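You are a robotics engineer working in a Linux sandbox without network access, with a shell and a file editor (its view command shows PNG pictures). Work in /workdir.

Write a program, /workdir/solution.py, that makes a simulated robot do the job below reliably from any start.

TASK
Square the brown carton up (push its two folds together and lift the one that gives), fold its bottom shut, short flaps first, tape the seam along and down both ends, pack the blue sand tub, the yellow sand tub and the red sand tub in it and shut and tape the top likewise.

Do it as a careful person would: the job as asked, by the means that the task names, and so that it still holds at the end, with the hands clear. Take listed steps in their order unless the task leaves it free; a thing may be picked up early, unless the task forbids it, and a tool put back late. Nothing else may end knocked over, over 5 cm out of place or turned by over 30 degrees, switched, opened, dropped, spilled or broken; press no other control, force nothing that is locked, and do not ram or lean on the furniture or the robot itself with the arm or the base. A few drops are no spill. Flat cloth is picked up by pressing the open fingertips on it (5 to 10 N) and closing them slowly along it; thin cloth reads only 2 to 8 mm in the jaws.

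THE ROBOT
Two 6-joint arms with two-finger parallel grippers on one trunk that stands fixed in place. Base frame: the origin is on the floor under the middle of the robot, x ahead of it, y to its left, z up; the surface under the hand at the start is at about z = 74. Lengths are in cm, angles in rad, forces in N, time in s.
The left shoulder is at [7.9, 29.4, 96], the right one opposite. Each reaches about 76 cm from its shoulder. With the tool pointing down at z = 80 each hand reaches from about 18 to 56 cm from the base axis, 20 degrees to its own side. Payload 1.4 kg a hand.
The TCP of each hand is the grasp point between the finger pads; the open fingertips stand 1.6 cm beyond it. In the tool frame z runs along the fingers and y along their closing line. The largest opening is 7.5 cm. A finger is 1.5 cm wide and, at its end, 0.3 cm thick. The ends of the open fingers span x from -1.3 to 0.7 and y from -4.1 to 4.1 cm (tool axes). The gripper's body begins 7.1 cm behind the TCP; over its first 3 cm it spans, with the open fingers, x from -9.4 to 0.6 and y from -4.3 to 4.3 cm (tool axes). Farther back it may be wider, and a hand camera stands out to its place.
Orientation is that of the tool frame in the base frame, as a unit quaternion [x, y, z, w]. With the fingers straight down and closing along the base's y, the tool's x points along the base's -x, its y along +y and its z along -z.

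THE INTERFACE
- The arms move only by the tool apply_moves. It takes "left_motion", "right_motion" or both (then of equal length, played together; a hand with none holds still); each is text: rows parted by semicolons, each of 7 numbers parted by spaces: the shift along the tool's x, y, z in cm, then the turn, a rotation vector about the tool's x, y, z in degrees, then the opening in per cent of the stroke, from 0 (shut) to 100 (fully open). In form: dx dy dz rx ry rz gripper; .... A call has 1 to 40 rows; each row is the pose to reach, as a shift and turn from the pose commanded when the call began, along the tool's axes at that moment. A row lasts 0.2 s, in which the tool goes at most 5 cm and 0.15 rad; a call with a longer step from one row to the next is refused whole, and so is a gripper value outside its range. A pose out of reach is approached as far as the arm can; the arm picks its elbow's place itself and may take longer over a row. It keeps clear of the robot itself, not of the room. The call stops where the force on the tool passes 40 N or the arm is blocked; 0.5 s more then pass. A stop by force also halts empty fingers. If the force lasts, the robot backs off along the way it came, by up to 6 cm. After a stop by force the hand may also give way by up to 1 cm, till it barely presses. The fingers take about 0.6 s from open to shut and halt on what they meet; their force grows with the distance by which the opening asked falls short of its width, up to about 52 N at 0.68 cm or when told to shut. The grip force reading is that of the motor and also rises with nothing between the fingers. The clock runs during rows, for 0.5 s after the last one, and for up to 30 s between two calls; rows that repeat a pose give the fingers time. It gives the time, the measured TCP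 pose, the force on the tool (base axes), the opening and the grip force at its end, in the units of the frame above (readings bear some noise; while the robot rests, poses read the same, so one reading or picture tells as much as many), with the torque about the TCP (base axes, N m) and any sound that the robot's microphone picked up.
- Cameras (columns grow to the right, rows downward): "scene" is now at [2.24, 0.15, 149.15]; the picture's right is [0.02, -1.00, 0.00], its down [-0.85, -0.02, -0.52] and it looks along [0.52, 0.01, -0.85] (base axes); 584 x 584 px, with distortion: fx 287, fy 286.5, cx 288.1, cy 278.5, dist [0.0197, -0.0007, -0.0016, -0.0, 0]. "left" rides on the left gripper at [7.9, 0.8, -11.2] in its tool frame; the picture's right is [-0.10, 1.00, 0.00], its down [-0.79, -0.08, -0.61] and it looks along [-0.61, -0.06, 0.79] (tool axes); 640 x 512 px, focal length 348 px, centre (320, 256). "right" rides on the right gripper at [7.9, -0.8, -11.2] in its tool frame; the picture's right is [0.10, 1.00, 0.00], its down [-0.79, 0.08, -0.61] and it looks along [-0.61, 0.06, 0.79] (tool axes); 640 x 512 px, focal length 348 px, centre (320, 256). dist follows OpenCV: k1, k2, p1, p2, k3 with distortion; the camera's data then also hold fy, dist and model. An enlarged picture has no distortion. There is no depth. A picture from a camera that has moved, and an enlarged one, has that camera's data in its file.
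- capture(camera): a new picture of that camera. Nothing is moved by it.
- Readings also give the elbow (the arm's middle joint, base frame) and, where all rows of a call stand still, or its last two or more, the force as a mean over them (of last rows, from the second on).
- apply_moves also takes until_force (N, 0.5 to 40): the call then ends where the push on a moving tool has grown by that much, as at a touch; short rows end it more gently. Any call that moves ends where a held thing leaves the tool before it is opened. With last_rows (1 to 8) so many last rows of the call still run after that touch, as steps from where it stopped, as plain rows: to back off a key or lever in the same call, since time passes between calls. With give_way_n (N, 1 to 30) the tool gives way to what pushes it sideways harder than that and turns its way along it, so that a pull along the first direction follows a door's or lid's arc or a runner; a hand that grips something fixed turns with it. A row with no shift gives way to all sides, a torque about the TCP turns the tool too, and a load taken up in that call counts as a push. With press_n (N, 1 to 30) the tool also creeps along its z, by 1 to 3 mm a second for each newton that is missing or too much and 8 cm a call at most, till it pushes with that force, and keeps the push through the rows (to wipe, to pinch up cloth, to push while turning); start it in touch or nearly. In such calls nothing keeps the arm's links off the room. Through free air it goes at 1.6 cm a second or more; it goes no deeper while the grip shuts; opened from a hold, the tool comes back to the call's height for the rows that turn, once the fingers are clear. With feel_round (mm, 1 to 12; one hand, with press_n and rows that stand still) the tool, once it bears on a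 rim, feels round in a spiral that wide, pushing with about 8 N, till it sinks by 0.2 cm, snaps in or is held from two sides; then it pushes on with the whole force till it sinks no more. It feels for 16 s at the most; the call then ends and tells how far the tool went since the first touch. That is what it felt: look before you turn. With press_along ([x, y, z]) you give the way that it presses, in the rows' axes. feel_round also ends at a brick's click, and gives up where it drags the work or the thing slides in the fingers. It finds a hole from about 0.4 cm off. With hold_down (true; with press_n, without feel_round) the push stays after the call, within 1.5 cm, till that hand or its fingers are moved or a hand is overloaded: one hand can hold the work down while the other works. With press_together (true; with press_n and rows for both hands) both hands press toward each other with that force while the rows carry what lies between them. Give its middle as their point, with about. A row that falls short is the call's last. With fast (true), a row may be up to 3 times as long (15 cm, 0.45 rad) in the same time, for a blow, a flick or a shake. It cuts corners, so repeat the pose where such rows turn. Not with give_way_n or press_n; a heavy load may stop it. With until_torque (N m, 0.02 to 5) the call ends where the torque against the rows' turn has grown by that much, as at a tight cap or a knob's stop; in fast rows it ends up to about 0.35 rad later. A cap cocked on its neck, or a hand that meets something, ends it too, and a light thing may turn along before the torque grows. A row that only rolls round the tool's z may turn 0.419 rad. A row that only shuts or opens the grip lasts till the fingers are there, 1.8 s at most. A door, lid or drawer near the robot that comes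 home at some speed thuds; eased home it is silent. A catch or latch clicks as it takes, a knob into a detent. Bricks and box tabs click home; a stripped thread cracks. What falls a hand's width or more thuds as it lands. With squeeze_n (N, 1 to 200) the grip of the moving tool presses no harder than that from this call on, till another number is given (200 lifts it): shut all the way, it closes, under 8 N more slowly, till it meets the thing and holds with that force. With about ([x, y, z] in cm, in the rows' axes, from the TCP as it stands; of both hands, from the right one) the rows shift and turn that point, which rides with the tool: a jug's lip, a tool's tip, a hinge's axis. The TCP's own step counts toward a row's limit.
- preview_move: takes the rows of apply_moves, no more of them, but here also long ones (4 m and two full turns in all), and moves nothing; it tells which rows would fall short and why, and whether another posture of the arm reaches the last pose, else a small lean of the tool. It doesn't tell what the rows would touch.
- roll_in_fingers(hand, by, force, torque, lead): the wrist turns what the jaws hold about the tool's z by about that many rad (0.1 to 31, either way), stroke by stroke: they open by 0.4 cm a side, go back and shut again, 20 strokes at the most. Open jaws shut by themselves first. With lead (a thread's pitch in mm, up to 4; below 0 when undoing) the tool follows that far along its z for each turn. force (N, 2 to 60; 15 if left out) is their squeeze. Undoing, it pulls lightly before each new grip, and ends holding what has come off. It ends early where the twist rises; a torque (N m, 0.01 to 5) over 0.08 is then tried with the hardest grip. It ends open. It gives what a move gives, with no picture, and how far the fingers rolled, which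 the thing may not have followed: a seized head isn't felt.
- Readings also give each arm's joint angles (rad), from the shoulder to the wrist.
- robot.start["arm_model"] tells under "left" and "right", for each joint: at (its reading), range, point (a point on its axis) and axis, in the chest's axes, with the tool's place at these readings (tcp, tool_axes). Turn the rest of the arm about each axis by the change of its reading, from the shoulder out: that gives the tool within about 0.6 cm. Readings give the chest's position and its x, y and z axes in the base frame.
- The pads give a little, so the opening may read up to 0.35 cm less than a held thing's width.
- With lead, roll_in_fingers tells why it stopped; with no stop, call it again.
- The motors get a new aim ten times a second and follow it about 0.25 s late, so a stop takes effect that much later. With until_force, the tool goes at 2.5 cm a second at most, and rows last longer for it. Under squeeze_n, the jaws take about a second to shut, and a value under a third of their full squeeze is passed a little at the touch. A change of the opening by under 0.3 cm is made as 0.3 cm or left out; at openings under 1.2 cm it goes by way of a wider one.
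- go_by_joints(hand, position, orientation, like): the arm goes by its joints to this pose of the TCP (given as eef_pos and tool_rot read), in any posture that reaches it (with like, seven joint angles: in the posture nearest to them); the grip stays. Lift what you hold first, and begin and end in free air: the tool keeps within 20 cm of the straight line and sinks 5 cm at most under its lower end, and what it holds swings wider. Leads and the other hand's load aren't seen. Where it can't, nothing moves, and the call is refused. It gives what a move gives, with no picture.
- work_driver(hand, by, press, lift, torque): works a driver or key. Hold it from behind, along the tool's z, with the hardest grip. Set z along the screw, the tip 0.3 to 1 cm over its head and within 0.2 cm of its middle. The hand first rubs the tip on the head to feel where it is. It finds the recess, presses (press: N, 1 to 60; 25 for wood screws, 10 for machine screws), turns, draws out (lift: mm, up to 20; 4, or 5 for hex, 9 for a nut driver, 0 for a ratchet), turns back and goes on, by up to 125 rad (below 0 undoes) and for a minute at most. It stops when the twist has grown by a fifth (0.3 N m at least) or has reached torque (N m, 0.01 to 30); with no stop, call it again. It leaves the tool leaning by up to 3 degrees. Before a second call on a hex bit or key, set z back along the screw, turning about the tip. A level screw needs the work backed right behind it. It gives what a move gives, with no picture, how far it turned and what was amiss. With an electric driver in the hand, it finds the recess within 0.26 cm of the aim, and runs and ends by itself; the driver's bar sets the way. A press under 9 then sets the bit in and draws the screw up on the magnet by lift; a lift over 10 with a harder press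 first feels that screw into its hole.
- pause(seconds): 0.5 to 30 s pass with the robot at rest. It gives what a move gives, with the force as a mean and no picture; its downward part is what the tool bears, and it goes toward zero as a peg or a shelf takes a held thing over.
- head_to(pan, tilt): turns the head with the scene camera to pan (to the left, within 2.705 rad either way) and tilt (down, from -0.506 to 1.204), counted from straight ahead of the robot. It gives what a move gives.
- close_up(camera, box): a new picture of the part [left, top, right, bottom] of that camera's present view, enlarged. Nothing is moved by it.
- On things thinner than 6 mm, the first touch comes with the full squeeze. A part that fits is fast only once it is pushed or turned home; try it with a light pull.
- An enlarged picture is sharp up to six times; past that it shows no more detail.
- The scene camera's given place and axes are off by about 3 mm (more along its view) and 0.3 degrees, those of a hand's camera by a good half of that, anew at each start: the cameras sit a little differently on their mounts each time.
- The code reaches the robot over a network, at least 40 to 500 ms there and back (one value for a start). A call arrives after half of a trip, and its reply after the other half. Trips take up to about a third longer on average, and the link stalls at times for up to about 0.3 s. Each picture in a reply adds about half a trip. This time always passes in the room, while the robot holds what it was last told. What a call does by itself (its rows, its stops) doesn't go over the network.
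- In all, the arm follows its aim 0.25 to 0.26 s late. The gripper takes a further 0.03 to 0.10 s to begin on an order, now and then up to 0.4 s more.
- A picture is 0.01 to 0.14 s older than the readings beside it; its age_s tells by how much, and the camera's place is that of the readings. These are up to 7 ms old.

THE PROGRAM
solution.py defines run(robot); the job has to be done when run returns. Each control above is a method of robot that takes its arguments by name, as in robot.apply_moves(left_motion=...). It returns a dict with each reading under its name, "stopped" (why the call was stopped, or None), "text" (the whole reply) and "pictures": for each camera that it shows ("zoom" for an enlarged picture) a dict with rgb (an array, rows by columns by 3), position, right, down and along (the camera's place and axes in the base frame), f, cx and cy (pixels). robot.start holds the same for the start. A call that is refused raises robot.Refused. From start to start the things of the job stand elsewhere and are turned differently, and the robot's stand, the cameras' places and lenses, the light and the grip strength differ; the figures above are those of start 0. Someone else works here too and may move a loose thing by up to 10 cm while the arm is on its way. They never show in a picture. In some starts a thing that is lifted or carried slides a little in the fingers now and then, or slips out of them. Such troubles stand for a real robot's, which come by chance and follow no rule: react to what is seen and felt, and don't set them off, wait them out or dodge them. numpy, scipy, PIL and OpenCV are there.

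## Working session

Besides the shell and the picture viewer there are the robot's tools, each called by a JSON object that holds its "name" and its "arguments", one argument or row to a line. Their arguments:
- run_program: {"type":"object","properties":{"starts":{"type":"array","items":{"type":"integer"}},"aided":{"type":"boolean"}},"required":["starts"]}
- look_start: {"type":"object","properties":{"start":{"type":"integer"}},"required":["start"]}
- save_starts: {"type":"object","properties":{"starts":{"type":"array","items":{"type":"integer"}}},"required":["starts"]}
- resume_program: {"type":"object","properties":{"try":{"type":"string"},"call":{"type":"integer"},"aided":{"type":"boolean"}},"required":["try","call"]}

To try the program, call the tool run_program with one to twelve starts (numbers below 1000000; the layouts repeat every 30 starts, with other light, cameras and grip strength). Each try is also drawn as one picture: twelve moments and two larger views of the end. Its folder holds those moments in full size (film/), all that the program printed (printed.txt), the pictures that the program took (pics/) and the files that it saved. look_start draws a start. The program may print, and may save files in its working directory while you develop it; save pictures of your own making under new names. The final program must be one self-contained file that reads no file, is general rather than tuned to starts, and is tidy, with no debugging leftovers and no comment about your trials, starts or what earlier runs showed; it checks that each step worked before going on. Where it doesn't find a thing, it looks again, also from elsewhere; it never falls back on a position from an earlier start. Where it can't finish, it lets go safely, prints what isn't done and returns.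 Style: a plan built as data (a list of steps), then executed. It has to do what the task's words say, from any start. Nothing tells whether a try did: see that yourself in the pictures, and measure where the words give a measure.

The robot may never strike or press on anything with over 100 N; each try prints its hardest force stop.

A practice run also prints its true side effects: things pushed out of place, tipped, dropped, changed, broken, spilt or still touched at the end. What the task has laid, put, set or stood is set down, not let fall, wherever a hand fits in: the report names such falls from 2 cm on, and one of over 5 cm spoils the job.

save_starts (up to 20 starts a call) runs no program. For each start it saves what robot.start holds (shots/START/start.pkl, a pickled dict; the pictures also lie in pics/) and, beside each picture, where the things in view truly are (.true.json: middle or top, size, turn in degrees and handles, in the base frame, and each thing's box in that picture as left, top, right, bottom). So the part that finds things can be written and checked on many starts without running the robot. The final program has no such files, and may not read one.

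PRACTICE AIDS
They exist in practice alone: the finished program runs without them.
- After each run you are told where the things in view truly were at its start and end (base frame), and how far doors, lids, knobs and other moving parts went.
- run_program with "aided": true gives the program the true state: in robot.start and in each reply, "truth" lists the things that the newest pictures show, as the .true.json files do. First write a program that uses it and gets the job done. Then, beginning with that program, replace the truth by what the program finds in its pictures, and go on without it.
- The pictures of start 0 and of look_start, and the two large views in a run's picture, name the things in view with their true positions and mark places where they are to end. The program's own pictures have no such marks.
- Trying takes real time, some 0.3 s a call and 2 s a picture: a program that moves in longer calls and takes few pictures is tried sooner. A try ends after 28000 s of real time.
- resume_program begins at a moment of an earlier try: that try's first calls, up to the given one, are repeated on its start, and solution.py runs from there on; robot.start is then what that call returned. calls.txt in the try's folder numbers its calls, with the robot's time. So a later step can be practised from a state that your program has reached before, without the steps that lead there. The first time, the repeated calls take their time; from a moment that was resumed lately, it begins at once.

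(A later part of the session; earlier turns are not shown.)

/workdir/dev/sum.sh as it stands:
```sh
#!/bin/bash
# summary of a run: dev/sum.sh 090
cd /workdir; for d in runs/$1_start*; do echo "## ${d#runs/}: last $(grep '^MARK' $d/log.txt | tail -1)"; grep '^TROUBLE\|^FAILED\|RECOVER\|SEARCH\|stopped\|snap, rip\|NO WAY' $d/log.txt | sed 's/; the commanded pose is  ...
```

{"name": "run_program", "arguments": {
  "starts": [19,3,13,16,18,21,24,26],
  "aided": true
}}

```text
start 19: the program ran to its end; ended at 1310 s after 612 calls; force stops 0; side effects: none; picture: runs/095_start19/film.png
truly, at the start (base frame, cm): brown carton middle [51.3, -14.9, 74.2], turned -86.0 degrees; blue sand tub middle [54.3, 18.6, 76.5], turned -120.0 degrees; brown carton inside top [46.9, -15.2, 81.8], turned -86.0 degrees; yellow sand tub middle [55.2, 8.8, 76.5], turned -82.0 degrees; red sand tub middle [62.8, 15.2, 76.5], turned -113.0 degrees; brown carton left bottom flap middle [42.6, -12.0, 74.8], turned to 0.0 degrees (shut 90.0, open 0.0); brown carton front bottom flap middle [42.4, -15.5, 74.2], turned to 0.0 degrees (shut 90.0, open 0.0); brown carton left wall middle [51.1, -11.4, 74.8], turned to 2.0 degrees (shut 90.0, open 0.0); brown carton back bottom flap middle [43.5, -30.5, 75.1], turned to 0.0 degrees (shut 90.0, open 0.0); brown carton back wall middle [52.3, -29.8, 75.1], turned to 178.0 degrees (shut 90.0, open 0.0); brown carton left top flap middle [59.5, -10.8, 74.8], turned to 0.0 degrees (shut 90.0, open 0.0); brown carton front top flap middle [60.2, -14.3, 74.2], turned to 0.0 degrees (shut 90.0, open 0.0); brown carton back top flap middle [61.2, -29.2, 75.1], turned to 0.0 degrees (shut 90.0, open 0.0); order tray middle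 [57.3, 13.2, 74.6], turned -101.0 degrees; folded yellow t-shirt middle [56.8, 40.8, 77.1], turned -89.0 degrees
truly, at the end (base frame, cm): brown carton middle [56.4, -14.3, 79.2], turned -52.0 degrees; red sand tub middle [53.7, -24.6, 76.8], turned -153.0 degrees; brown carton back wall middle [44.5, -24.0, 79.2], turned to 91.1 degrees (shut 90.0, open 0.0); folded yellow t-shirt middle [56.8, 40.8, 77.1], turned -89.0 degrees; brown carton back top flap middle [47.5, -21.7, 84.3], turned to 90.1 degrees (shut 90.0, open 0.0); folded yellow t-shirt middle [57.9, 40.1, 75.0], turned -91.0 degrees
truly, parts that move: brown carton left bottom flap turns from 90 (shut) to 0 (open) degrees: 0 at the start, 0 to 146.4 on the way, 89.7 at the end; brown carton front bottom flap turns from 90 (shut) to 0 (open) degrees: 0 at the start, -35.2 to 90.3 on the way, 89.9 at the end; brown carton left wall turns from 90 (shut) to 0 (open) degrees: 2 at the start, 2 to 135 on the way, 88.9 at the end; brown carton back bottom flap turns from 90 (shut) to 0 (open) degrees: 0 at the start, -20.6 to 90.3 on the way, 90 at the end; brown carton back wall turns from 90 (shut) to 0 (open) degrees: 178 at the start, 45 to 178 on the way, 91.1 at the end; brown carton left top flap turns from 90 (shut) to 0 (open) degrees: 0 at the start, 0 to 125.8 on the way, 90 at the end; brown carton front top flap turns from 90 (shut) to 0 (open) degrees: 0 at the start, -21.2 to 90.3 on the way, 90.3 at the end; brown carton back top flap turns from 90 (shut) to 0 (open) degrees: 0 at the start, -34.2 to 90.3 on the way, 90.1 at the end
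The carton is packed and taped.

start 3: the program ran to its end; ended at 1422 s after 611 calls; force stops 0; side effects: none; picture: runs/095_start3/film.png
truly, at the start (base frame, cm): blue sand tub middle [47.4, 14.1, 76.5], turned -96.0 degrees; brown carton inside top [43.6, -16.5, 81.8], turned -98.0 degrees; yellow sand tub middle [52.2, 5.6, 76.5], turned -58.0 degrees; red sand tub middle [56.6, 14.4, 76.5], turned -89.0 degrees; brown carton left bottom flap middle [40.1, -12.4, 74.8], turned to 0.0 degrees (shut 90.0, open 0.0); brown carton front bottom flap middle [39.2, -15.9, 74.2], turned to 0.0 degrees (shut 90.0, open 0.0); folded yellow t-shirt middle [51.8, 35.8, 77.1], turned -89.0 degrees; brown carton back bottom flap middle [37.0, -30.7, 75.1], turned to 0.0 degrees (shut 90.0, open 0.0); brown carton left wall middle [48.5, -13.7, 74.8], turned to 2.0 degrees (shut 90.0, open 0.0); folded yellow t-shirt middle [52.9, 35.1, 75.0], turned -91.0 degrees; brown carton back wall middle [45.8, -32.0, 75.1], turned to 178.0 degrees (shut 90.0, open 0.0); brown carton left top flap middle [56.9, -14.9, 74.8], turned to 0.0 degrees (shut 90.0, open 0.0); brown carton front top flap middle [56.8, -18.5, 74.2], turned to 0.0 degrees (shut 90.0, open 0.0); brown carton back top flap middle [54.6, -33.3, 75.1], turned to 0.0 degrees (shut 90.0, open 0.0); order tray middle [52.3, 10.4, 74.6], turned -77.0 degrees
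truly, at the end (base frame, cm): red sand tub middle [51.3, -27.8, 76.8], turned -161.0 degrees; brown carton back wall middle [41.5, -27.7, 79.2], turned to 91.1 degrees (shut 90.0, open 0.0); folded yellow t-shirt middle [51.8, 35.8, 77.1], turned -89.0 degrees; brown carton back top flap middle [44.3, -25.2, 84.3], turned to 90.2 degrees (shut 90.0, open 0.0); folded yellow t-shirt middle [52.9, 35.1, 75.0], turned -91.0 degrees; brown carton right top flap middle [52.0, -28.1, 83.9], turned to 89.9 degrees (shut 90.0, open 0.0); brown carton back bottom flap middle [44.3, -25.2, 74.2], turned to 90.0 degrees (shut 90.0, open 0.0); brown carton left top flap middle [42.3, -17.0, 83.9], turned to 89.9 degrees (shut 90.0, open 0.0); brown carton right wall middle [54.6, -30.9, 79.2], turned to 88.9 degrees (shut 90.0, open 0.0); red tape gun middle [56.2, -53.9, 76.9], turned 0.0 degrees; brown carton front top flap middle [49.9, -19.9, 84.3], turned to 90.2 degrees (shut 90.0, open 0.0)
truly, parts that move: brown carton left bottom flap turns from 90 (shut) to 0 (open) degrees: 0 at the start, 0 to 145.3 on the way, 89.7 at the end; brown carton front bottom flap turns from 90 (shut) to 0 (open) degrees: 0 at the start, -34.8 to 90.3 on the way, 89.9 at the end; brown carton back bottom flap turns from 90 (shut) to 0 (open) degrees: 0 at the start, -20.4 to 90.3 on the way, 90 at the end; brown carton left wall turns from 90 (shut) to 0 (open) degrees: 2 at the start, 2 to 135 on the way, 88.9 at the end; brown carton back wall turns from 90 (shut) to 0 (open) degrees: 178 at the start, 45 to 178 on the way, 91.1 at the end; brown carton left top flap turns from 90 (shut) to 0 (open) degrees: 0 at the start, 0 to 125.1 on the way, 89.9 at the end; brown carton front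 top flap turns from 90 (shut) to 0 (open) degrees: 0 at the start, -23.4 to 90.3 on the way, 90.2 at the end; brown carton back top flap turns from 90 (shut) to 0 (open) degrees: 0 at the start, -34.1 to 90.3 on the way, 90.2 at the end
The carton is packed and taped.

start 13: the program ran to its end; ended at 1316 s after 611 calls; force stops 0; side effects: none; picture: runs/095_start13/film.png
truly, at the start (base frame, cm): blue sand tub middle [48.0, 13.7, 76.5], turned -95.0 degrees; brown carton inside top [41.8, -17.0, 81.8], turned -86.0 degrees; yellow sand tub middle [53.0, 5.2, 76.5], turned -58.0 degrees; red sand tub middle [57.2, 14.1, 76.5], turned -88.0 degrees; brown carton left bottom flap middle [37.5, -13.7, 74.8], turned to 0.0 degrees (shut 90.0, open 0.0); brown carton front bottom flap middle [37.3, -17.3, 74.2], turned to 0.0 degrees (shut 90.0, open 0.0); brown carton left wall middle [46.0, -13.2, 74.8], turned to 2.0 degrees (shut 90.0, open 0.0); folded yellow t-shirt middle [51.8, 35.8, 77.1], turned -89.0 degrees; folded yellow t-shirt middle [52.9, 35.1, 75.0], turned -91.0 degrees; brown carton back bottom flap middle [38.3, -32.2, 75.1], turned to 0.0 degrees (shut 90.0, open 0.0); brown carton left top flap middle [54.5, -12.6, 74.8], turned to 0.0 degrees (shut 90.0, open 0.0); brown carton back wall middle [47.2, -31.6, 75.1], turned to 178.0 degrees (shut 90.0, open 0.0); brown carton front top flap middle [55.1, -16.1, 74.2], turned to 0.0 degrees (shut 90.0, open 0.0); brown carton back top flap middle [56.0, -31.1, 75.1], turned to 0.0 degrees (shut 90.0, open 0.0); order tray middle [53.0, 10.0, 74.6], turned -76.0 degrees; white dish middle [72.5, 38.0, 75.1], turned -90.0 degrees
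truly, at the end (base frame, cm): red sand tub middle [51.0, -27.9, 76.8], turned -99.0 degrees; brown carton back wall middle [41.0, -26.9, 79.2], turned to 91.2 degrees (shut 90.0, open 0.0); folded yellow t-shirt middle [51.8, 35.8, 77.1], turned -89.0 degrees; brown carton back top flap middle [43.9, -24.4, 84.3], turned to 90.2 degrees (shut 90.0, open 0.0); folded yellow t-shirt middle [52.9, 35.1, 75.0], turned -91.0 degrees; brown carton right top flap middle [51.4, -27.5, 83.9], turned to 89.9 degrees (shut 90.0, open 0.0); brown carton back bottom flap middle [43.9, -24.4, 74.2], turned to 90.0 degrees (shut 90.0, open 0.0); brown carton left top flap middle [42.1, -16.1, 83.9], turned to 89.9 degrees (shut 90.0, open 0.0); brown carton right wall middle [53.9, -30.4, 79.2], turned to 88.8 degrees (shut 90.0, open 0.0); red tape gun middle [55.7, -56.5, 76.9], turned 10.0 degrees
truly, parts that move: brown carton left bottom flap turns from 90 (shut) to 0 (open) degrees: 0 at the start, 0 to 146.2 on the way, 89.7 at the end; brown carton front bottom flap turns from 90 (shut) to 0 (open) degrees: 0 at the start, -35.2 to 90.3 on the way, 89.9 at the end; brown carton left wall turns from 90 (shut) to 0 (open) degrees: 2 at the start, 2 to 135 on the way, 88.8 at the end; brown carton back bottom flap turns from 90 (shut) to 0 (open) degrees: 0 at the start, -19 to 90.3 on the way, 90 at the end; brown carton left top flap turns from 90 (shut) to 0 (open) degrees: 0 at the start, 0 to 126 on the way, 89.9 at the end; brown carton back wall turns from 90 (shut) to 0 (open) degrees: 178 at the start, 45 to 178 on the way, 91.2 at the end; brown carton front top flap turns from 90 (shut) to 0 (open) degrees: 0 at the start, -24.1 to 90.3 on the way, 90.2 at the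 end; brown carton back top flap turns from 90 (shut) to 0 (open) degrees: 0 at the start, -34 to 90.3 on the way, 90.2 at the end
The carton is packed and taped.

start 16: the program ran to its end; ended at 1378 s after 611 calls; force stops 0; side effects: none; picture: runs/095_start16/film.png
truly, at the start (base frame, cm): blue sand tub middle [50.5, 14.3, 76.5], turned -126.0 degrees; brown carton inside top [44.2, -18.5, 81.8], turned -105.0 degrees; yellow sand tub middle [50.4, 4.5, 76.5], turned -89.0 degrees; red sand tub middle [58.6, 10.0, 76.5], turned -119.0 degrees; brown carton left bottom flap middle [41.2, -14.1, 74.8], turned to 0.0 degrees (shut 90.0, open 0.0); brown carton front bottom flap middle [39.9, -17.4, 74.2], turned to 0.0 degrees (shut 90.0, open 0.0); folded yellow t-shirt middle [51.8, 35.8, 77.1], turned -89.0 degrees; brown carton back bottom flap middle [36.2, -31.9, 75.1], turned to 0.0 degrees (shut 90.0, open 0.0); brown carton left wall middle [49.4, -16.2, 74.8], turned to 2.0 degrees (shut 90.0, open 0.0); folded yellow t-shirt middle [52.9, 35.1, 75.0], turned -91.0 degrees; brown carton back wall middle [44.8, -34.1, 75.1], turned to 178.0 degrees (shut 90.0, open 0.0); brown carton left top flap middle [57.6, -18.3, 74.8], turned to 0.0 degrees (shut 90.0, open 0.0); brown carton back top flap middle [53.4, -36.3, 75.1], turned to 0.0 degrees (shut 90.0, open 0.0); order tray middle [52.9, 8.6, 74.6], turned -107.0 degrees; white dish middle [72.5, 38.0, 75.1], turned -90.0 degrees
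truly, at the end (base frame, cm): brown carton middle [53.0, -16.4, 79.2], turned -50.0 degrees; red sand tub middle [50.9, -27.0, 76.8], turned -158.0 degrees; brown carton back wall middle [41.4, -26.5, 79.2], turned to 91.1 degrees (shut 90.0, open 0.0); folded yellow t-shirt middle [51.8, 35.8, 77.1], turned -89.0 degrees; brown carton back top flap middle [44.3, -24.1, 84.3], turned to 90.2 degrees (shut 90.0, open 0.0); folded yellow t-shirt middle [52.9, 35.1, 75.0], turned -91.0 degrees; brown carton right top flap middle [51.9, -27.2, 83.9], turned to 90.0 degrees (shut 90.0, open 0.0); brown carton back bottom flap middle [44.3, -24.1, 74.2], turned to 90.0 degrees (shut 90.0, open 0.0); brown carton left top flap middle [42.5, -15.8, 83.9], turned to 90.0 degrees (shut 90.0, open 0.0); brown carton right wall middle [54.4, -30.0, 79.2], turned to 88.9 degrees (shut 90.0, open 0.0)
truly, parts that move: brown carton left bottom flap turns from 90 (shut) to 0 (open) degrees: 0 at the start, 0 to 146.3 on the way, 89.7 at the end; brown carton front bottom flap turns from 90 (shut) to 0 (open) degrees: 0 at the start, -35.1 to 90.3 on the way, 89.9 at the end; brown carton back bottom flap turns from 90 (shut) to 0 (open) degrees: 0 at the start, -19.9 to 90.3 on the way, 90 at the end; brown carton left wall turns from 90 (shut) to 0 (open) degrees: 2 at the start, 2 to 135 on the way, 88.9 at the end; brown carton back wall turns from 90 (shut) to 0 (open) degrees: 178 at the start, 45 to 178 on the way, 91.1 at the end; brown carton left top flap turns from 90 (shut) to 0 (open) degrees: 0 at the start, 0 to 128.4 on the way, 90 at the end; brown carton back top flap turns from 90 (shut) to 0 (open) degrees: 0 at the start, -33.9 to 90.3 on the way, 90.2 at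 the end; brown carton front top flap turns from 90 (shut) to 0 (open) degrees: 0 at the start, -23.3 to 90.3 on the way, 90.3 at the end
The carton is packed and taped.

start 18: the program ran to its end; ended at 1372 s after 613 calls; force stops 0; side effects: none; picture: runs/095_start18/film.png
truly, at the start (base frame, cm): blue sand tub middle [46.9, 14.5, 76.5], turned -98.0 degrees; brown carton inside top [42.9, -18.3, 81.8], turned -89.0 degrees; yellow sand tub middle [51.4, 5.8, 76.5], turned -61.0 degrees; red sand tub middle [56.1, 14.5, 76.5], turned -92.0 degrees; brown carton left bottom flap middle [38.9, -14.8, 74.8], turned to 0.0 degrees (shut 90.0, open 0.0); brown carton front bottom flap middle [38.5, -18.3, 74.2], turned to 0.0 degrees (shut 90.0, open 0.0); folded yellow t-shirt middle [51.8, 35.8, 77.1], turned -89.0 degrees; brown carton left wall middle [47.3, -14.7, 74.8], turned to 2.0 degrees (shut 90.0, open 0.0); folded yellow t-shirt middle [52.9, 35.1, 75.0], turned -91.0 degrees; brown carton back bottom flap middle [38.7, -33.3, 75.1], turned to 0.0 degrees (shut 90.0, open 0.0); brown carton left top flap middle [55.8, -14.6, 74.8], turned to 0.0 degrees (shut 90.0, open 0.0); brown carton back wall middle [47.6, -33.2, 75.1], turned to 178.0 degrees (shut 90.0, open 0.0); brown carton front top flap middle [56.3, -18.1, 74.2], turned to 0.0 degrees (shut 90.0, open 0.0); brown carton back top flap middle [56.4, -33.1, 75.1], turned to 0.0 degrees (shut 90.0, open 0.0); order tray middle [51.7, 10.6, 74.6], turned -80.0 degrees
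truly, at the end (base frame, cm): red sand tub middle [51.9, -27.4, 76.8], turned -177.0 degrees; brown carton back wall middle [41.9, -27.2, 79.2], turned to 91.2 degrees (shut 90.0, open 0.0); folded yellow t-shirt middle [51.8, 35.8, 77.1], turned -89.0 degrees; brown carton back top flap middle [44.7, -24.6, 84.3], turned to 90.2 degrees (shut 90.0, open 0.0); folded yellow t-shirt middle [52.9, 35.1, 75.0], turned -91.0 degrees; brown carton right top flap middle [52.4, -27.4, 83.9], turned to 89.9 degrees (shut 90.0, open 0.0); brown carton left top flap middle [42.6, -16.4, 83.9], turned to 89.9 degrees (shut 90.0, open 0.0); brown carton back bottom flap middle [44.7, -24.6, 74.2], turned to 90.0 degrees (shut 90.0, open 0.0); brown carton right wall middle [55.0, -30.2, 79.2], turned to 88.8 degrees (shut 90.0, open 0.0); brown carton front top flap middle [50.3, -19.2, 84.3], turned to 90.2 degrees (shut 90.0, open 0.0)
truly, parts that move: brown carton left bottom flap turns from 90 (shut) to 0 (open) degrees: 0 at the start, 0 to 145.6 on the way, 89.7 at the end; brown carton front bottom flap turns from 90 (shut) to 0 (open) degrees: 0 at the start, -34.8 to 90.2 on the way, 89.9 at the end; brown carton left wall turns from 90 (shut) to 0 (open) degrees: 2 at the start, 2 to 135 on the way, 88.8 at the end; brown carton back bottom flap turns from 90 (shut) to 0 (open) degrees: 0 at the start, -18.9 to 90.3 on the way, 90 at the end; brown carton left top flap turns from 90 (shut) to 0 (open) degrees: 0 at the start, 0 to 123.1 on the way, 89.9 at the end; brown carton back wall turns from 90 (shut) to 0 (open) degrees: 178 at the start, 45 to 178 on the way, 91.2 at the end; brown carton front top flap turns from 90 (shut) to 0 (open) degrees: 0 at the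 start, -21.4 to 90.3 on the way, 90.2 at the end; brown carton back top flap turns from 90 (shut) to 0 (open) degrees: 0 at the start, -34.2 to 90.3 on the way, 90.2 at the end
The carton is packed and taped.

start 21: the program ran to its end; ended at 1318 s after 611 calls; force stops 0; side effects: none; picture: runs/095_start21/film.png
truly, at the start (base frame, cm): brown carton middle [47.1, -15.4, 74.2], turned -92.0 degrees; blue sand tub middle [47.1, 15.3, 76.5], turned -116.0 degrees; brown carton inside top [42.6, -15.2, 81.8], turned -92.0 degrees; yellow sand tub middle [48.7, 5.6, 76.5], turned -78.0 degrees; red sand tub middle [55.8, 12.6, 76.5], turned -109.0 degrees; brown carton front bottom flap middle [38.2, -15.1, 74.2], turned to 0.0 degrees (shut 90.0, open 0.0); brown carton back bottom flap middle [37.8, -30.1, 75.1], turned to 0.0 degrees (shut 90.0, open 0.0); brown carton left bottom flap middle [38.7, -11.6, 74.8], turned to 0.0 degrees (shut 90.0, open 0.0); brown carton left wall middle [47.2, -11.9, 74.8], turned to 2.0 degrees (shut 90.0, open 0.0); brown carton back wall middle [46.6, -30.4, 75.1], turned to 178.0 degrees (shut 90.0, open 0.0); brown carton front top flap middle [56.0, -15.7, 74.2], turned to 0.0 degrees (shut 90.0, open 0.0); brown carton left top flap middle [55.7, -12.1, 74.8], turned to 0.0 degrees (shut 90.0, open 0.0); brown carton back top flap middle [55.5, -30.6, 75.1], turned to 0.0 degrees (shut 90.0, open 0.0); folded yellow t-shirt middle [51.8, 35.8, 77.1], turned -89.0 degrees; folded yellow t-shirt middle [52.9, 35.1, 75.0], turned -91.0 degrees; order tray middle [50.5, 10.2, 74.6], turned -97.0 degrees
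truly, at the end (base frame, cm): red sand tub middle [51.4, -28.1, 76.8], turned -135.0 degrees; folded yellow t-shirt middle [51.8, 35.8, 77.1], turned -89.0 degrees; brown carton back wall middle [41.8, -27.5, 79.2], turned to 91.1 degrees (shut 90.0, open 0.0); brown carton back top flap middle [44.8, -25.1, 84.3], turned to 90.2 degrees (shut 90.0, open 0.0); folded yellow t-shirt middle [52.9, 35.1, 75.0], turned -91.0 degrees; brown carton right top flap middle [52.3, -28.2, 83.9], turned to 89.9 degrees (shut 90.0, open 0.0); brown carton left top flap middle [43.0, -16.8, 83.9], turned to 89.9 degrees (shut 90.0, open 0.0); red tape gun middle [54.9, -53.9, 76.9], turned 1.0 degrees; brown carton right wall middle [54.8, -31.1, 79.2], turned to 88.9 degrees (shut 90.0, open 0.0)
truly, parts that move: brown carton front bottom flap turns from 90 (shut) to 0 (open) degrees: 0 at the start, -35 to 90.3 on the way, 89.9 at the end; brown carton back bottom flap turns from 90 (shut) to 0 (open) degrees: 0 at the start, -19.1 to 90.3 on the way, 90 at the end; brown carton left bottom flap turns from 90 (shut) to 0 (open) degrees: 0 at the start, 0 to 146.1 on the way, 89.7 at the end; brown carton left wall turns from 90 (shut) to 0 (open) degrees: 2 at the start, 2 to 135 on the way, 88.9 at the end; brown carton back wall turns from 90 (shut) to 0 (open) degrees: 178 at the start, 45 to 178 on the way, 91.1 at the end; brown carton front top flap turns from 90 (shut) to 0 (open) degrees: 0 at the start, -22.3 to 90.3 on the way, 90.2 at the end; brown carton left top flap turns from 90 (shut) to 0 (open) degrees: 0 at the start, 0 to 125.1 on the way, 89.9 at the end; brown carton back top flap turns from 90 (shut) to 0 (open) degrees: 0 at the start, -33.8 to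 90.3 on the way, 90.2 at the end
The carton is packed and taped.

start 24: the program ran to its end; ended at 1314 s after 610 calls; force stops 0; side effects: none; picture: runs/095_start24/film.png
truly, at the start (base frame, cm): brown carton middle [48.6, -16.9, 74.2], turned -94.0 degrees; blue sand tub middle [49.1, 12.9, 76.5], turned -103.0 degrees; brown carton inside top [44.1, -16.6, 81.8], turned -94.0 degrees; yellow sand tub middle [52.9, 3.9, 76.5], turned -65.0 degrees; red sand tub middle [58.3, 12.2, 76.5], turned -96.0 degrees; brown carton left bottom flap middle [40.3, -12.8, 74.8], turned to 0.0 degrees (shut 90.0, open 0.0); brown carton front bottom flap middle [39.7, -16.3, 74.2], turned to 0.0 degrees (shut 90.0, open 0.0); brown carton back bottom flap middle [38.6, -31.2, 75.1], turned to 0.0 degrees (shut 90.0, open 0.0); brown carton left wall middle [48.8, -13.4, 74.8], turned to 2.0 degrees (shut 90.0, open 0.0); order tray middle [53.6, 8.7, 74.6], turned -84.0 degrees; brown carton back wall middle [47.5, -31.9, 75.1], turned to 178.0 degrees (shut 90.0, open 0.0); folded yellow t-shirt middle [51.8, 35.8, 77.1], turned -89.0 degrees; brown carton left top flap middle [57.3, -14.0, 74.8], turned to 0.0 degrees (shut 90.0, open 0.0); brown carton front top flap middle [57.4, -17.5, 74.2], turned to 0.0 degrees (shut 90.0, open 0.0); folded yellow t-shirt middle [52.9, 35.1, 75.0], turned -91.0 degrees; brown carton back top flap middle [56.4, -32.5, 75.1], turned to 0.0 degrees (shut 90.0, open 0.0)
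truly, at the end (base frame, cm): red sand tub middle [51.5, -28.0, 76.8], turned -123.0 degrees; folded yellow t-shirt middle [51.8, 35.8, 77.1], turned -89.0 degrees; brown carton back wall middle [41.9, -27.4, 79.2], turned to 91.2 degrees (shut 90.0, open 0.0); brown carton back top flap middle [44.8, -25.0, 84.3], turned to 90.2 degrees (shut 90.0, open 0.0); folded yellow t-shirt middle [52.9, 35.1, 75.0], turned -91.0 degrees; brown carton right top flap middle [52.3, -28.2, 83.9], turned to 89.9 degrees (shut 90.0, open 0.0); brown carton back bottom flap middle [44.8, -25.0, 74.2], turned to 90.0 degrees (shut 90.0, open 0.0); brown carton left top flap middle [43.0, -16.7, 83.9], turned to 89.9 degrees (shut 90.0, open 0.0); brown carton right wall middle [54.8, -31.1, 79.2], turned to 88.8 degrees (shut 90.0, open 0.0); brown carton front top flap middle [50.6, -19.9, 84.3], turned to 90.2 degrees (shut 90.0, open 0.0)
truly, parts that move: brown carton left bottom flap turns from 90 (shut) to 0 (open) degrees: 0 at the start, 0 to 145.5 on the way, 89.7 at the end; brown carton front bottom flap turns from 90 (shut) to 0 (open) degrees: 0 at the start, -35 to 90.3 on the way, 89.9 at the end; brown carton back bottom flap turns from 90 (shut) to 0 (open) degrees: 0 at the start, -19.2 to 90.3 on the way, 90 at the end; brown carton left wall turns from 90 (shut) to 0 (open) degrees: 2 at the start, 2 to 135 on the way, 88.8 at the end; brown carton back wall turns from 90 (shut) to 0 (open) degrees: 178 at the start, 45 to 178 on the way, 91.2 at the end; brown carton left top flap turns from 90 (shut) to 0 (open) degrees: 0 at the start, 0 to 126.2 on the way, 89.9 at the end; brown carton front top flap turns from 90 (shut) to 0 (open) degrees: 0 at the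 start, -21.6 to 90.3 on the way, 90.2 at the end; brown carton back top flap turns from 90 (shut) to 0 (open) degrees: 0 at the start, -34.2 to 90.3 on the way, 90.2 at the end
The carton is packed and taped.

start 26: the program ran to its end; ended at 1437 s after 621 calls; force stops 0; side effects: none; picture: runs/095_start26/film.png
truly, at the start (base frame, cm): blue sand tub middle [50.8, 14.2, 76.5], turned -122.0 degrees; brown carton inside top [44.0, -17.9, 81.8], turned -90.0 degrees; yellow sand tub middle [51.3, 4.4, 76.5], turned -84.0 degrees; red sand tub middle [59.1, 10.5, 76.5], turned -115.0 degrees; brown carton left bottom flap middle [39.9, -14.4, 74.8], turned to 0.0 degrees (shut 90.0, open 0.0); brown carton front bottom flap middle [39.6, -17.9, 74.2], turned to 0.0 degrees (shut 90.0, open 0.0); brown carton left wall middle [48.4, -14.4, 74.8], turned to 2.0 degrees (shut 90.0, open 0.0); brown carton back bottom flap middle [39.6, -32.9, 75.1], turned to 0.0 degrees (shut 90.0, open 0.0); brown carton back wall middle [48.5, -32.9, 75.1], turned to 178.0 degrees (shut 90.0, open 0.0); folded yellow t-shirt middle [51.8, 35.8, 77.1], turned -89.0 degrees; brown carton left top flap middle [56.9, -14.4, 74.8], turned to 0.0 degrees (shut 90.0, open 0.0); brown carton front top flap middle [57.3, -17.9, 74.2], turned to 0.0 degrees (shut 90.0, open 0.0); folded yellow t-shirt middle [52.9, 35.1, 75.0], turned -91.0 degrees; brown carton back top flap middle [57.3, -32.9, 75.1], turned to 0.0 degrees (shut 90.0, open 0.0); order tray middle [53.6, 8.7, 74.6], turned -103.0 degrees
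truly, at the end (base frame, cm): brown carton middle [53.7, -16.7, 79.2], turned -48.0 degrees; red sand tub middle [51.8, -27.1, 76.8], turned -141.0 degrees; folded yellow t-shirt middle [51.8, 35.8, 77.1], turned -89.0 degrees; brown carton back wall middle [42.4, -27.2, 79.2], turned to 91.1 degrees (shut 90.0, open 0.0); brown carton back top flap middle [45.3, -24.6, 84.3], turned to 90.1 degrees (shut 90.0, open 0.0); folded yellow t-shirt middle [52.9, 35.1, 75.0], turned -91.0 degrees; brown carton right top flap middle [52.9, -27.4, 83.9], turned to 89.9 degrees (shut 90.0, open 0.0); brown carton back bottom flap middle [45.3, -24.6, 74.2], turned to 90.0 degrees (shut 90.0, open 0.0); brown carton left top flap middle [43.1, -16.4, 83.9], turned to 89.9 degrees (shut 90.0, open 0.0); brown carton right wall middle [55.5, -30.2, 79.2], turned to 88.9 degrees (shut 90.0, open 0.0)
truly, parts that move: brown carton left bottom flap turns from 90 (shut) to 0 (open) degrees: 0 at the start, 0 to 145.3 on the way, 89.7 at the end; brown carton front bottom flap turns from 90 (shut) to 0 (open) degrees: 0 at the start, -35.1 to 90.3 on the way, 89.9 at the end; brown carton left wall turns from 90 (shut) to 0 (open) degrees: 2 at the start, 2 to 135 on the way, 88.9 at the end; brown carton back bottom flap turns from 90 (shut) to 0 (open) degrees: 0 at the start, -18.9 to 90.3 on the way, 90 at the end; brown carton back wall turns from 90 (shut) to 0 (open) degrees: 178 at the start, 45 to 178 on the way, 91.1 at the end; brown carton left top flap turns from 90 (shut) to 0 (open) degrees: 0 at the start, 0 to 125.5 on the way, 89.9 at the end; brown carton front top flap turns from 90 (shut) to 0 (open) degrees: 0 at the start, -22 to 90.3 on the way, 90.2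 at the end; brown carton back top flap turns from 90 (shut) to 0 (open) degrees: 0 at the start, -34.2 to 90.2 on the way, 90.1 at the end
Trouble with "tape the bottom": a move was stopped: stopped in row 9 (right hand): the held thing left the tool; the commanded pose is now the measured one.
The carton is packed and taped.
```

```bash
cd /workdir && dev/sum.sh 095
```

```text
## 095_start13: last MARK 26 1314.9
## 095_start16: last MARK 26 1376.0
## 095_start18: last MARK 26 1370.2
## 095_start19: last MARK 26 1308.8
## 095_start21: last MARK 26 1316.6
## 095_start24: last MARK 26 1312.4
## 095_start26: last MARK 26 1434.7
t706 r (48.4 -54.8 81.8) e(1.3 0.7 2.6) w0.0 stopped in row 9 (right hand): the held thing left the tool
TROUBLE a move was stopped: stopped in row 9 (right hand): the held thing left the tool [('tape', 2131), ('lay_gun', 1920), ('travel', 498), ('move', 358), ('play', 443)]
## 095_start3: last MARK 26 1419.4
```

{"name": "run_program", "arguments": {
  "starts": [28,29,30,32,35,37,38,41,44,47,49,53],
  "aided": true
}}

```text
start 28: the program ran to its end; ended at 1403 s after 625 calls; force stops 0; side effects: none; picture: runs/096_start28/film.png
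truly, at the start (base frame, cm): brown carton middle [51.5, -16.0, 74.2], turned -90.0 degrees; blue sand tub middle [49.5, 13.7, 76.5], turned -109.0 degrees; brown carton inside top [47.0, -16.0, 81.8], turned -90.0 degrees; yellow sand tub middle [52.3, 4.3, 76.5], turned -71.0 degrees; red sand tub middle [58.5, 12.0, 76.5], turned -102.0 degrees; brown carton left bottom flap middle [43.0, -12.5, 74.8], turned to 0.0 degrees (shut 90.0, open 0.0); brown carton front bottom flap middle [42.6, -16.0, 74.2], turned to 0.0 degrees (shut 90.0, open 0.0); brown carton back bottom flap middle [42.6, -31.0, 75.1], turned to 0.0 degrees (shut 90.0, open 0.0); brown carton left wall middle [51.5, -12.5, 74.8], turned to 2.0 degrees (shut 90.0, open 0.0); brown carton back wall middle [51.5, -31.0, 75.1], turned to 178.0 degrees (shut 90.0, open 0.0); brown carton left top flap middle [60.0, -12.5, 74.8], turned to 0.0 degrees (shut 90.0, open 0.0); brown carton front top flap middle [60.4, -16.0, 74.2], turned to 0.0 degrees (shut 90.0, open 0.0); folded yellow t-shirt middle [51.8, 35.8, 77.1], turned -89.0 degrees; folded yellow t-shirt middle [52.9, 35.1, 75.0], turned -91.0 degrees; brown carton back top flap middle [60.4, -31.0, 75.1], turned to 0.0 degrees (shut 90.0, open 0.0); order tray middle [53.5, 9.0, 74.6], turned -90.0 degrees
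truly, at the end (base frame, cm): brown carton middle [53.6, -16.4, 79.2], turned -50.0 degrees; red sand tub middle [51.6, -27.2, 76.8], turned -173.0 degrees; folded yellow t-shirt middle [51.8, 35.8, 77.1], turned -89.0 degrees; brown carton back wall middle [42.0, -26.5, 79.2], turned to 91.1 degrees (shut 90.0, open 0.0); brown carton back top flap middle [44.9, -24.1, 84.3], turned to 90.1 degrees (shut 90.0, open 0.0); folded yellow t-shirt middle [52.9, 35.1, 75.0], turned -91.0 degrees; brown carton right top flap middle [52.5, -27.2, 83.9], turned to 89.8 degrees (shut 90.0, open 0.0); brown carton back bottom flap middle [44.9, -24.1, 74.2], turned to 90.0 degrees (shut 90.0, open 0.0); brown carton left top flap middle [43.1, -15.8, 83.9], turned to 89.8 degrees (shut 90.0, open 0.0); brown carton right wall middle [55.0, -30.1, 79.2], turned to 88.9 degrees (shut 90.0, open 0.0); red tape gun middle [56.1, -53.8, 76.9], turned 6.0 degrees
truly, parts that move: brown carton left bottom flap turns from 90 (shut) to 0 (open) degrees: 0 at the start, 0 to 146.3 on the way, 89.7 at the end; brown carton front bottom flap turns from 90 (shut) to 0 (open) degrees: 0 at the start, -35.5 to 90.3 on the way, 89.9 at the end; brown carton back bottom flap turns from 90 (shut) to 0 (open) degrees: 0 at the start, -19.6 to 90.3 on the way, 90 at the end; brown carton left wall turns from 90 (shut) to 0 (open) degrees: 2 at the start, 2 to 135 on the way, 88.9 at the end; brown carton back wall turns from 90 (shut) to 0 (open) degrees: 178 at the start, 45 to 178 on the way, 91.1 at the end; brown carton left top flap turns from 90 (shut) to 0 (open) degrees: 0 at the start, 0 to 126.4 on the way, 89.8 at the end; brown carton front top flap turns from 90 (shut) to 0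 (open) degrees: 0 at the start, -20 to 90.2 on the way, 90.1 at the end; brown carton back top flap turns from 90 (shut) to 0 (open) degrees: 0 at the start, -34.6 to 90.3 on the way, 90.1 at the end
Trouble with "tape the bottom": a move was stopped: stopped in row 1 (right hand): the held thing left the tool; the commanded pose is now the measured one.
The carton is packed and taped.

start 29: the program ran to its end; ended at 1341 s after 599 calls; force stops 0; side effects: none; picture: runs/096_start29/film.png
truly, at the start (base frame, cm): brown carton middle [51.5, -16.0, 74.2], turned -90.0 degrees; blue sand tub middle [49.5, 13.7, 76.5], turned -109.0 degrees; brown carton inside top [47.0, -16.0, 81.8], turned -90.0 degrees; yellow sand tub middle [52.3, 4.3, 76.5], turned -71.0 degrees; red sand tub middle [58.5, 12.0, 76.5], turned -102.0 degrees; brown carton left bottom flap middle [43.0, -12.5, 74.8], turned to 0.0 degrees (shut 90.0, open 0.0); brown carton front bottom flap middle [42.6, -16.0, 74.2], turned to 0.0 degrees (shut 90.0, open 0.0); brown carton left wall middle [51.5, -12.5, 74.8], turned to 2.0 degrees (shut 90.0, open 0.0); brown carton back bottom flap middle [42.6, -31.0, 75.1], turned to 0.0 degrees (shut 90.0, open 0.0); brown carton back wall middle [51.5, -31.0, 75.1], turned to 178.0 degrees (shut 90.0, open 0.0); order tray middle [53.5, 9.0, 74.6], turned -90.0 degrees; brown carton left top flap middle [60.0, -12.5, 74.8], turned to 0.0 degrees (shut 90.0, open 0.0); brown carton front top flap middle [60.4, -16.0, 74.2], turned to 0.0 degrees (shut 90.0, open 0.0); folded yellow t-shirt middle [51.8, 35.8, 77.1], turned -89.0 degrees; folded yellow t-shirt middle [52.9, 35.1, 75.0], turned -91.0 degrees; brown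 carton back top flap middle [60.4, -31.0, 75.1], turned to 0.0 degrees (shut 90.0, open 0.0)
truly, at the end (base frame, cm): brown carton middle [53.5, -16.5, 79.2], turned -50.0 degrees; red sand tub middle [51.6, -27.2, 76.8], turned -143.0 degrees; folded yellow t-shirt middle [51.8, 35.8, 77.1], turned -89.0 degrees; brown carton back wall middle [41.9, -26.6, 79.2], turned to 91.2 degrees (shut 90.0, open 0.0); brown carton back top flap middle [44.8, -24.1, 84.3], turned to 90.2 degrees (shut 90.0, open 0.0); folded yellow t-shirt middle [52.9, 35.1, 75.0], turned -91.0 degrees; brown carton right top flap middle [52.4, -27.2, 83.9], turned to 89.9 degrees (shut 90.0, open 0.0); brown carton back bottom flap middle [44.8, -24.1, 74.2], turned to 90.0 degrees (shut 90.0, open 0.0); brown carton left top flap middle [43.0, -15.9, 83.9], turned to 89.9 degrees (shut 90.0, open 0.0); red tape gun middle [55.6, -53.4, 76.9], turned 5.0 degrees; brown carton right wall middle [54.9, -30.1, 79.2], turned to 88.8 degrees (shut 90.0, open 0.0)
truly, parts that move: brown carton left bottom flap turns from 90 (shut) to 0 (open) degrees: 0 at the start, 0 to 145.8 on the way, 89.7 at the end; brown carton front bottom flap turns from 90 (shut) to 0 (open) degrees: 0 at the start, -35.2 to 90.3 on the way, 89.9 at the end; brown carton left wall turns from 90 (shut) to 0 (open) degrees: 2 at the start, 2 to 135 on the way, 88.8 at the end; brown carton back bottom flap turns from 90 (shut) to 0 (open) degrees: 0 at the start, -20 to 90.3 on the way, 90 at the end; brown carton back wall turns from 90 (shut) to 0 (open) degrees: 178 at the start, 45 to 178 on the way, 91.2 at the end; brown carton left top flap turns from 90 (shut) to 0 (open) degrees: 0 at the start, 0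 to 128.4 on the way, 89.9 at the end; brown carton front top flap turns from 90 (shut) to 0 (open) degrees: 0 at the start, -22.6 to 90.3 on the way, 90.2 at the end; brown carton back top flap turns from 90 (shut) to 0 (open) degrees: 0 at the start, -34 to 90.3 on the way, 90.2 at the end
The carton is packed and taped.

start 30: the program ran to its end; ended at 1461 s after 611 calls; force stops 0; side effects: none; picture: runs/096_start30/film.png
truly, at the start (base frame, cm): blue sand tub middle [46.5, 21.0, 76.5], turned -107.0 degrees; brown carton inside top [36.9, -13.3, 81.8], turned -98.0 degrees; yellow sand tub middle [49.6, 11.7, 76.5], turned -69.0 degrees; red sand tub middle [55.6, 19.5, 76.5], turned -100.0 degrees; brown carton left bottom flap middle [33.4, -9.3, 74.8], turned to 0.0 degrees (shut 90.0, open 0.0); brown carton front bottom flap middle [32.5, -12.7, 74.2], turned to 0.0 degrees (shut 90.0, open 0.0); brown carton left wall middle [41.8, -10.5, 74.8], turned to 2.0 degrees (shut 90.0, open 0.0); brown carton back bottom flap middle [30.5, -27.6, 75.1], turned to 0.0 degrees (shut 90.0, open 0.0); brown carton back wall middle [39.3, -28.8, 75.1], turned to 178.0 degrees (shut 90.0, open 0.0); brown carton left top flap middle [50.2, -11.6, 74.8], turned to 0.0 degrees (shut 90.0, open 0.0); folded yellow t-shirt middle [46.8, 40.8, 77.1], turned -89.0 degrees; brown carton front top flap middle [50.1, -15.1, 74.2], turned to 0.0 degrees (shut 90.0, open 0.0); folded yellow t-shirt middle [47.9, 40.1, 75.0], turned -91.0 degrees; brown carton back top flap middle [48.1, -30.0, 75.1], turned to 0.0 degrees (shut 90.0, open 0.0); order tray middle [50.7, 16.4, 74.6], turned -88.0 degrees
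truly, at the end (base frame, cm): red sand tub middle [51.3, -27.9, 76.8], turned 163.0 degrees; folded yellow t-shirt middle [46.8, 40.8, 77.1], turned -89.0 degrees; folded yellow t-shirt middle [47.9, 40.1, 75.0], turned -91.0 degrees; brown carton back wall middle [41.7, -27.1, 79.2], turned to 91.1 degrees (shut 90.0, open 0.0); brown carton back top flap middle [44.7, -24.6, 84.3], turned to 90.2 degrees (shut 90.0, open 0.0); tea towel middle [47.7, -68.8, 75.8], its own corners [[36.3, -69.7, 74.1], [45.6, -73.7, 74.1], [60.8, -71.2, 74.1], [46.4, -71.3, 79.7]], 20% lying open; red tape gun middle [51.9, -51.9, 76.9], turned -8.0 degrees; brown carton right top flap middle [52.2, -27.8, 83.9], turned to 89.9 degrees (shut 90.0, open 0.0); brown carton left top flap middle [43.0, -16.3, 83.9], turned to 89.9 degrees (shut 90.0, open 0.0); brown carton right wall middle [54.7, -30.7, 79.2], turned to 88.9 degrees (shut 90.0, open 0.0); order tray middle [50.7, 16.4, 74.6], turned -88.0 degrees
truly, parts that move: brown carton left bottom flap turns from 90 (shut) to 0 (open) degrees: 0 at the start, 0 to 146.4 on the way, 89.7 at the end; brown carton front bottom flap turns from 90 (shut) to 0 (open) degrees: 0 at the start, -35.1 to 90.3 on the way, 89.9 at the end; brown carton left wall turns from 90 (shut) to 0 (open) degrees: 2 at the start, 2 to 135 on the way, 88.9 at the end; brown carton back bottom flap turns from 90 (shut) to 0 (open) degrees: 0 at the start, -20.3 to 90.3 on the way, 90 at the end; brown carton back wall turns from 90 (shut) to 0 (open) degrees: 178 at the start, 45 to 178 on the way, 91.1 at the end; brown carton left top flap turns from 90 (shut) to 0 (open) degrees: 0 at the start, 0 to 127.6 on the way, 89.9 at the end; brown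 carton front top flap turns from 90 (shut) to 0 (open) degrees: 0 at the start, -22.4 to 90.3 on the way, 90.2 at the end; brown carton back top flap turns from 90 (shut) to 0 (open) degrees: 0 at the start, -34.5 to 90.3 on the way, 90.2 at the end
The carton is packed and taped.

start 32: the program ran to its end; ended at 1377 s after 610 calls; force stops 0; side effects: none; picture: runs/096_start32/film.png
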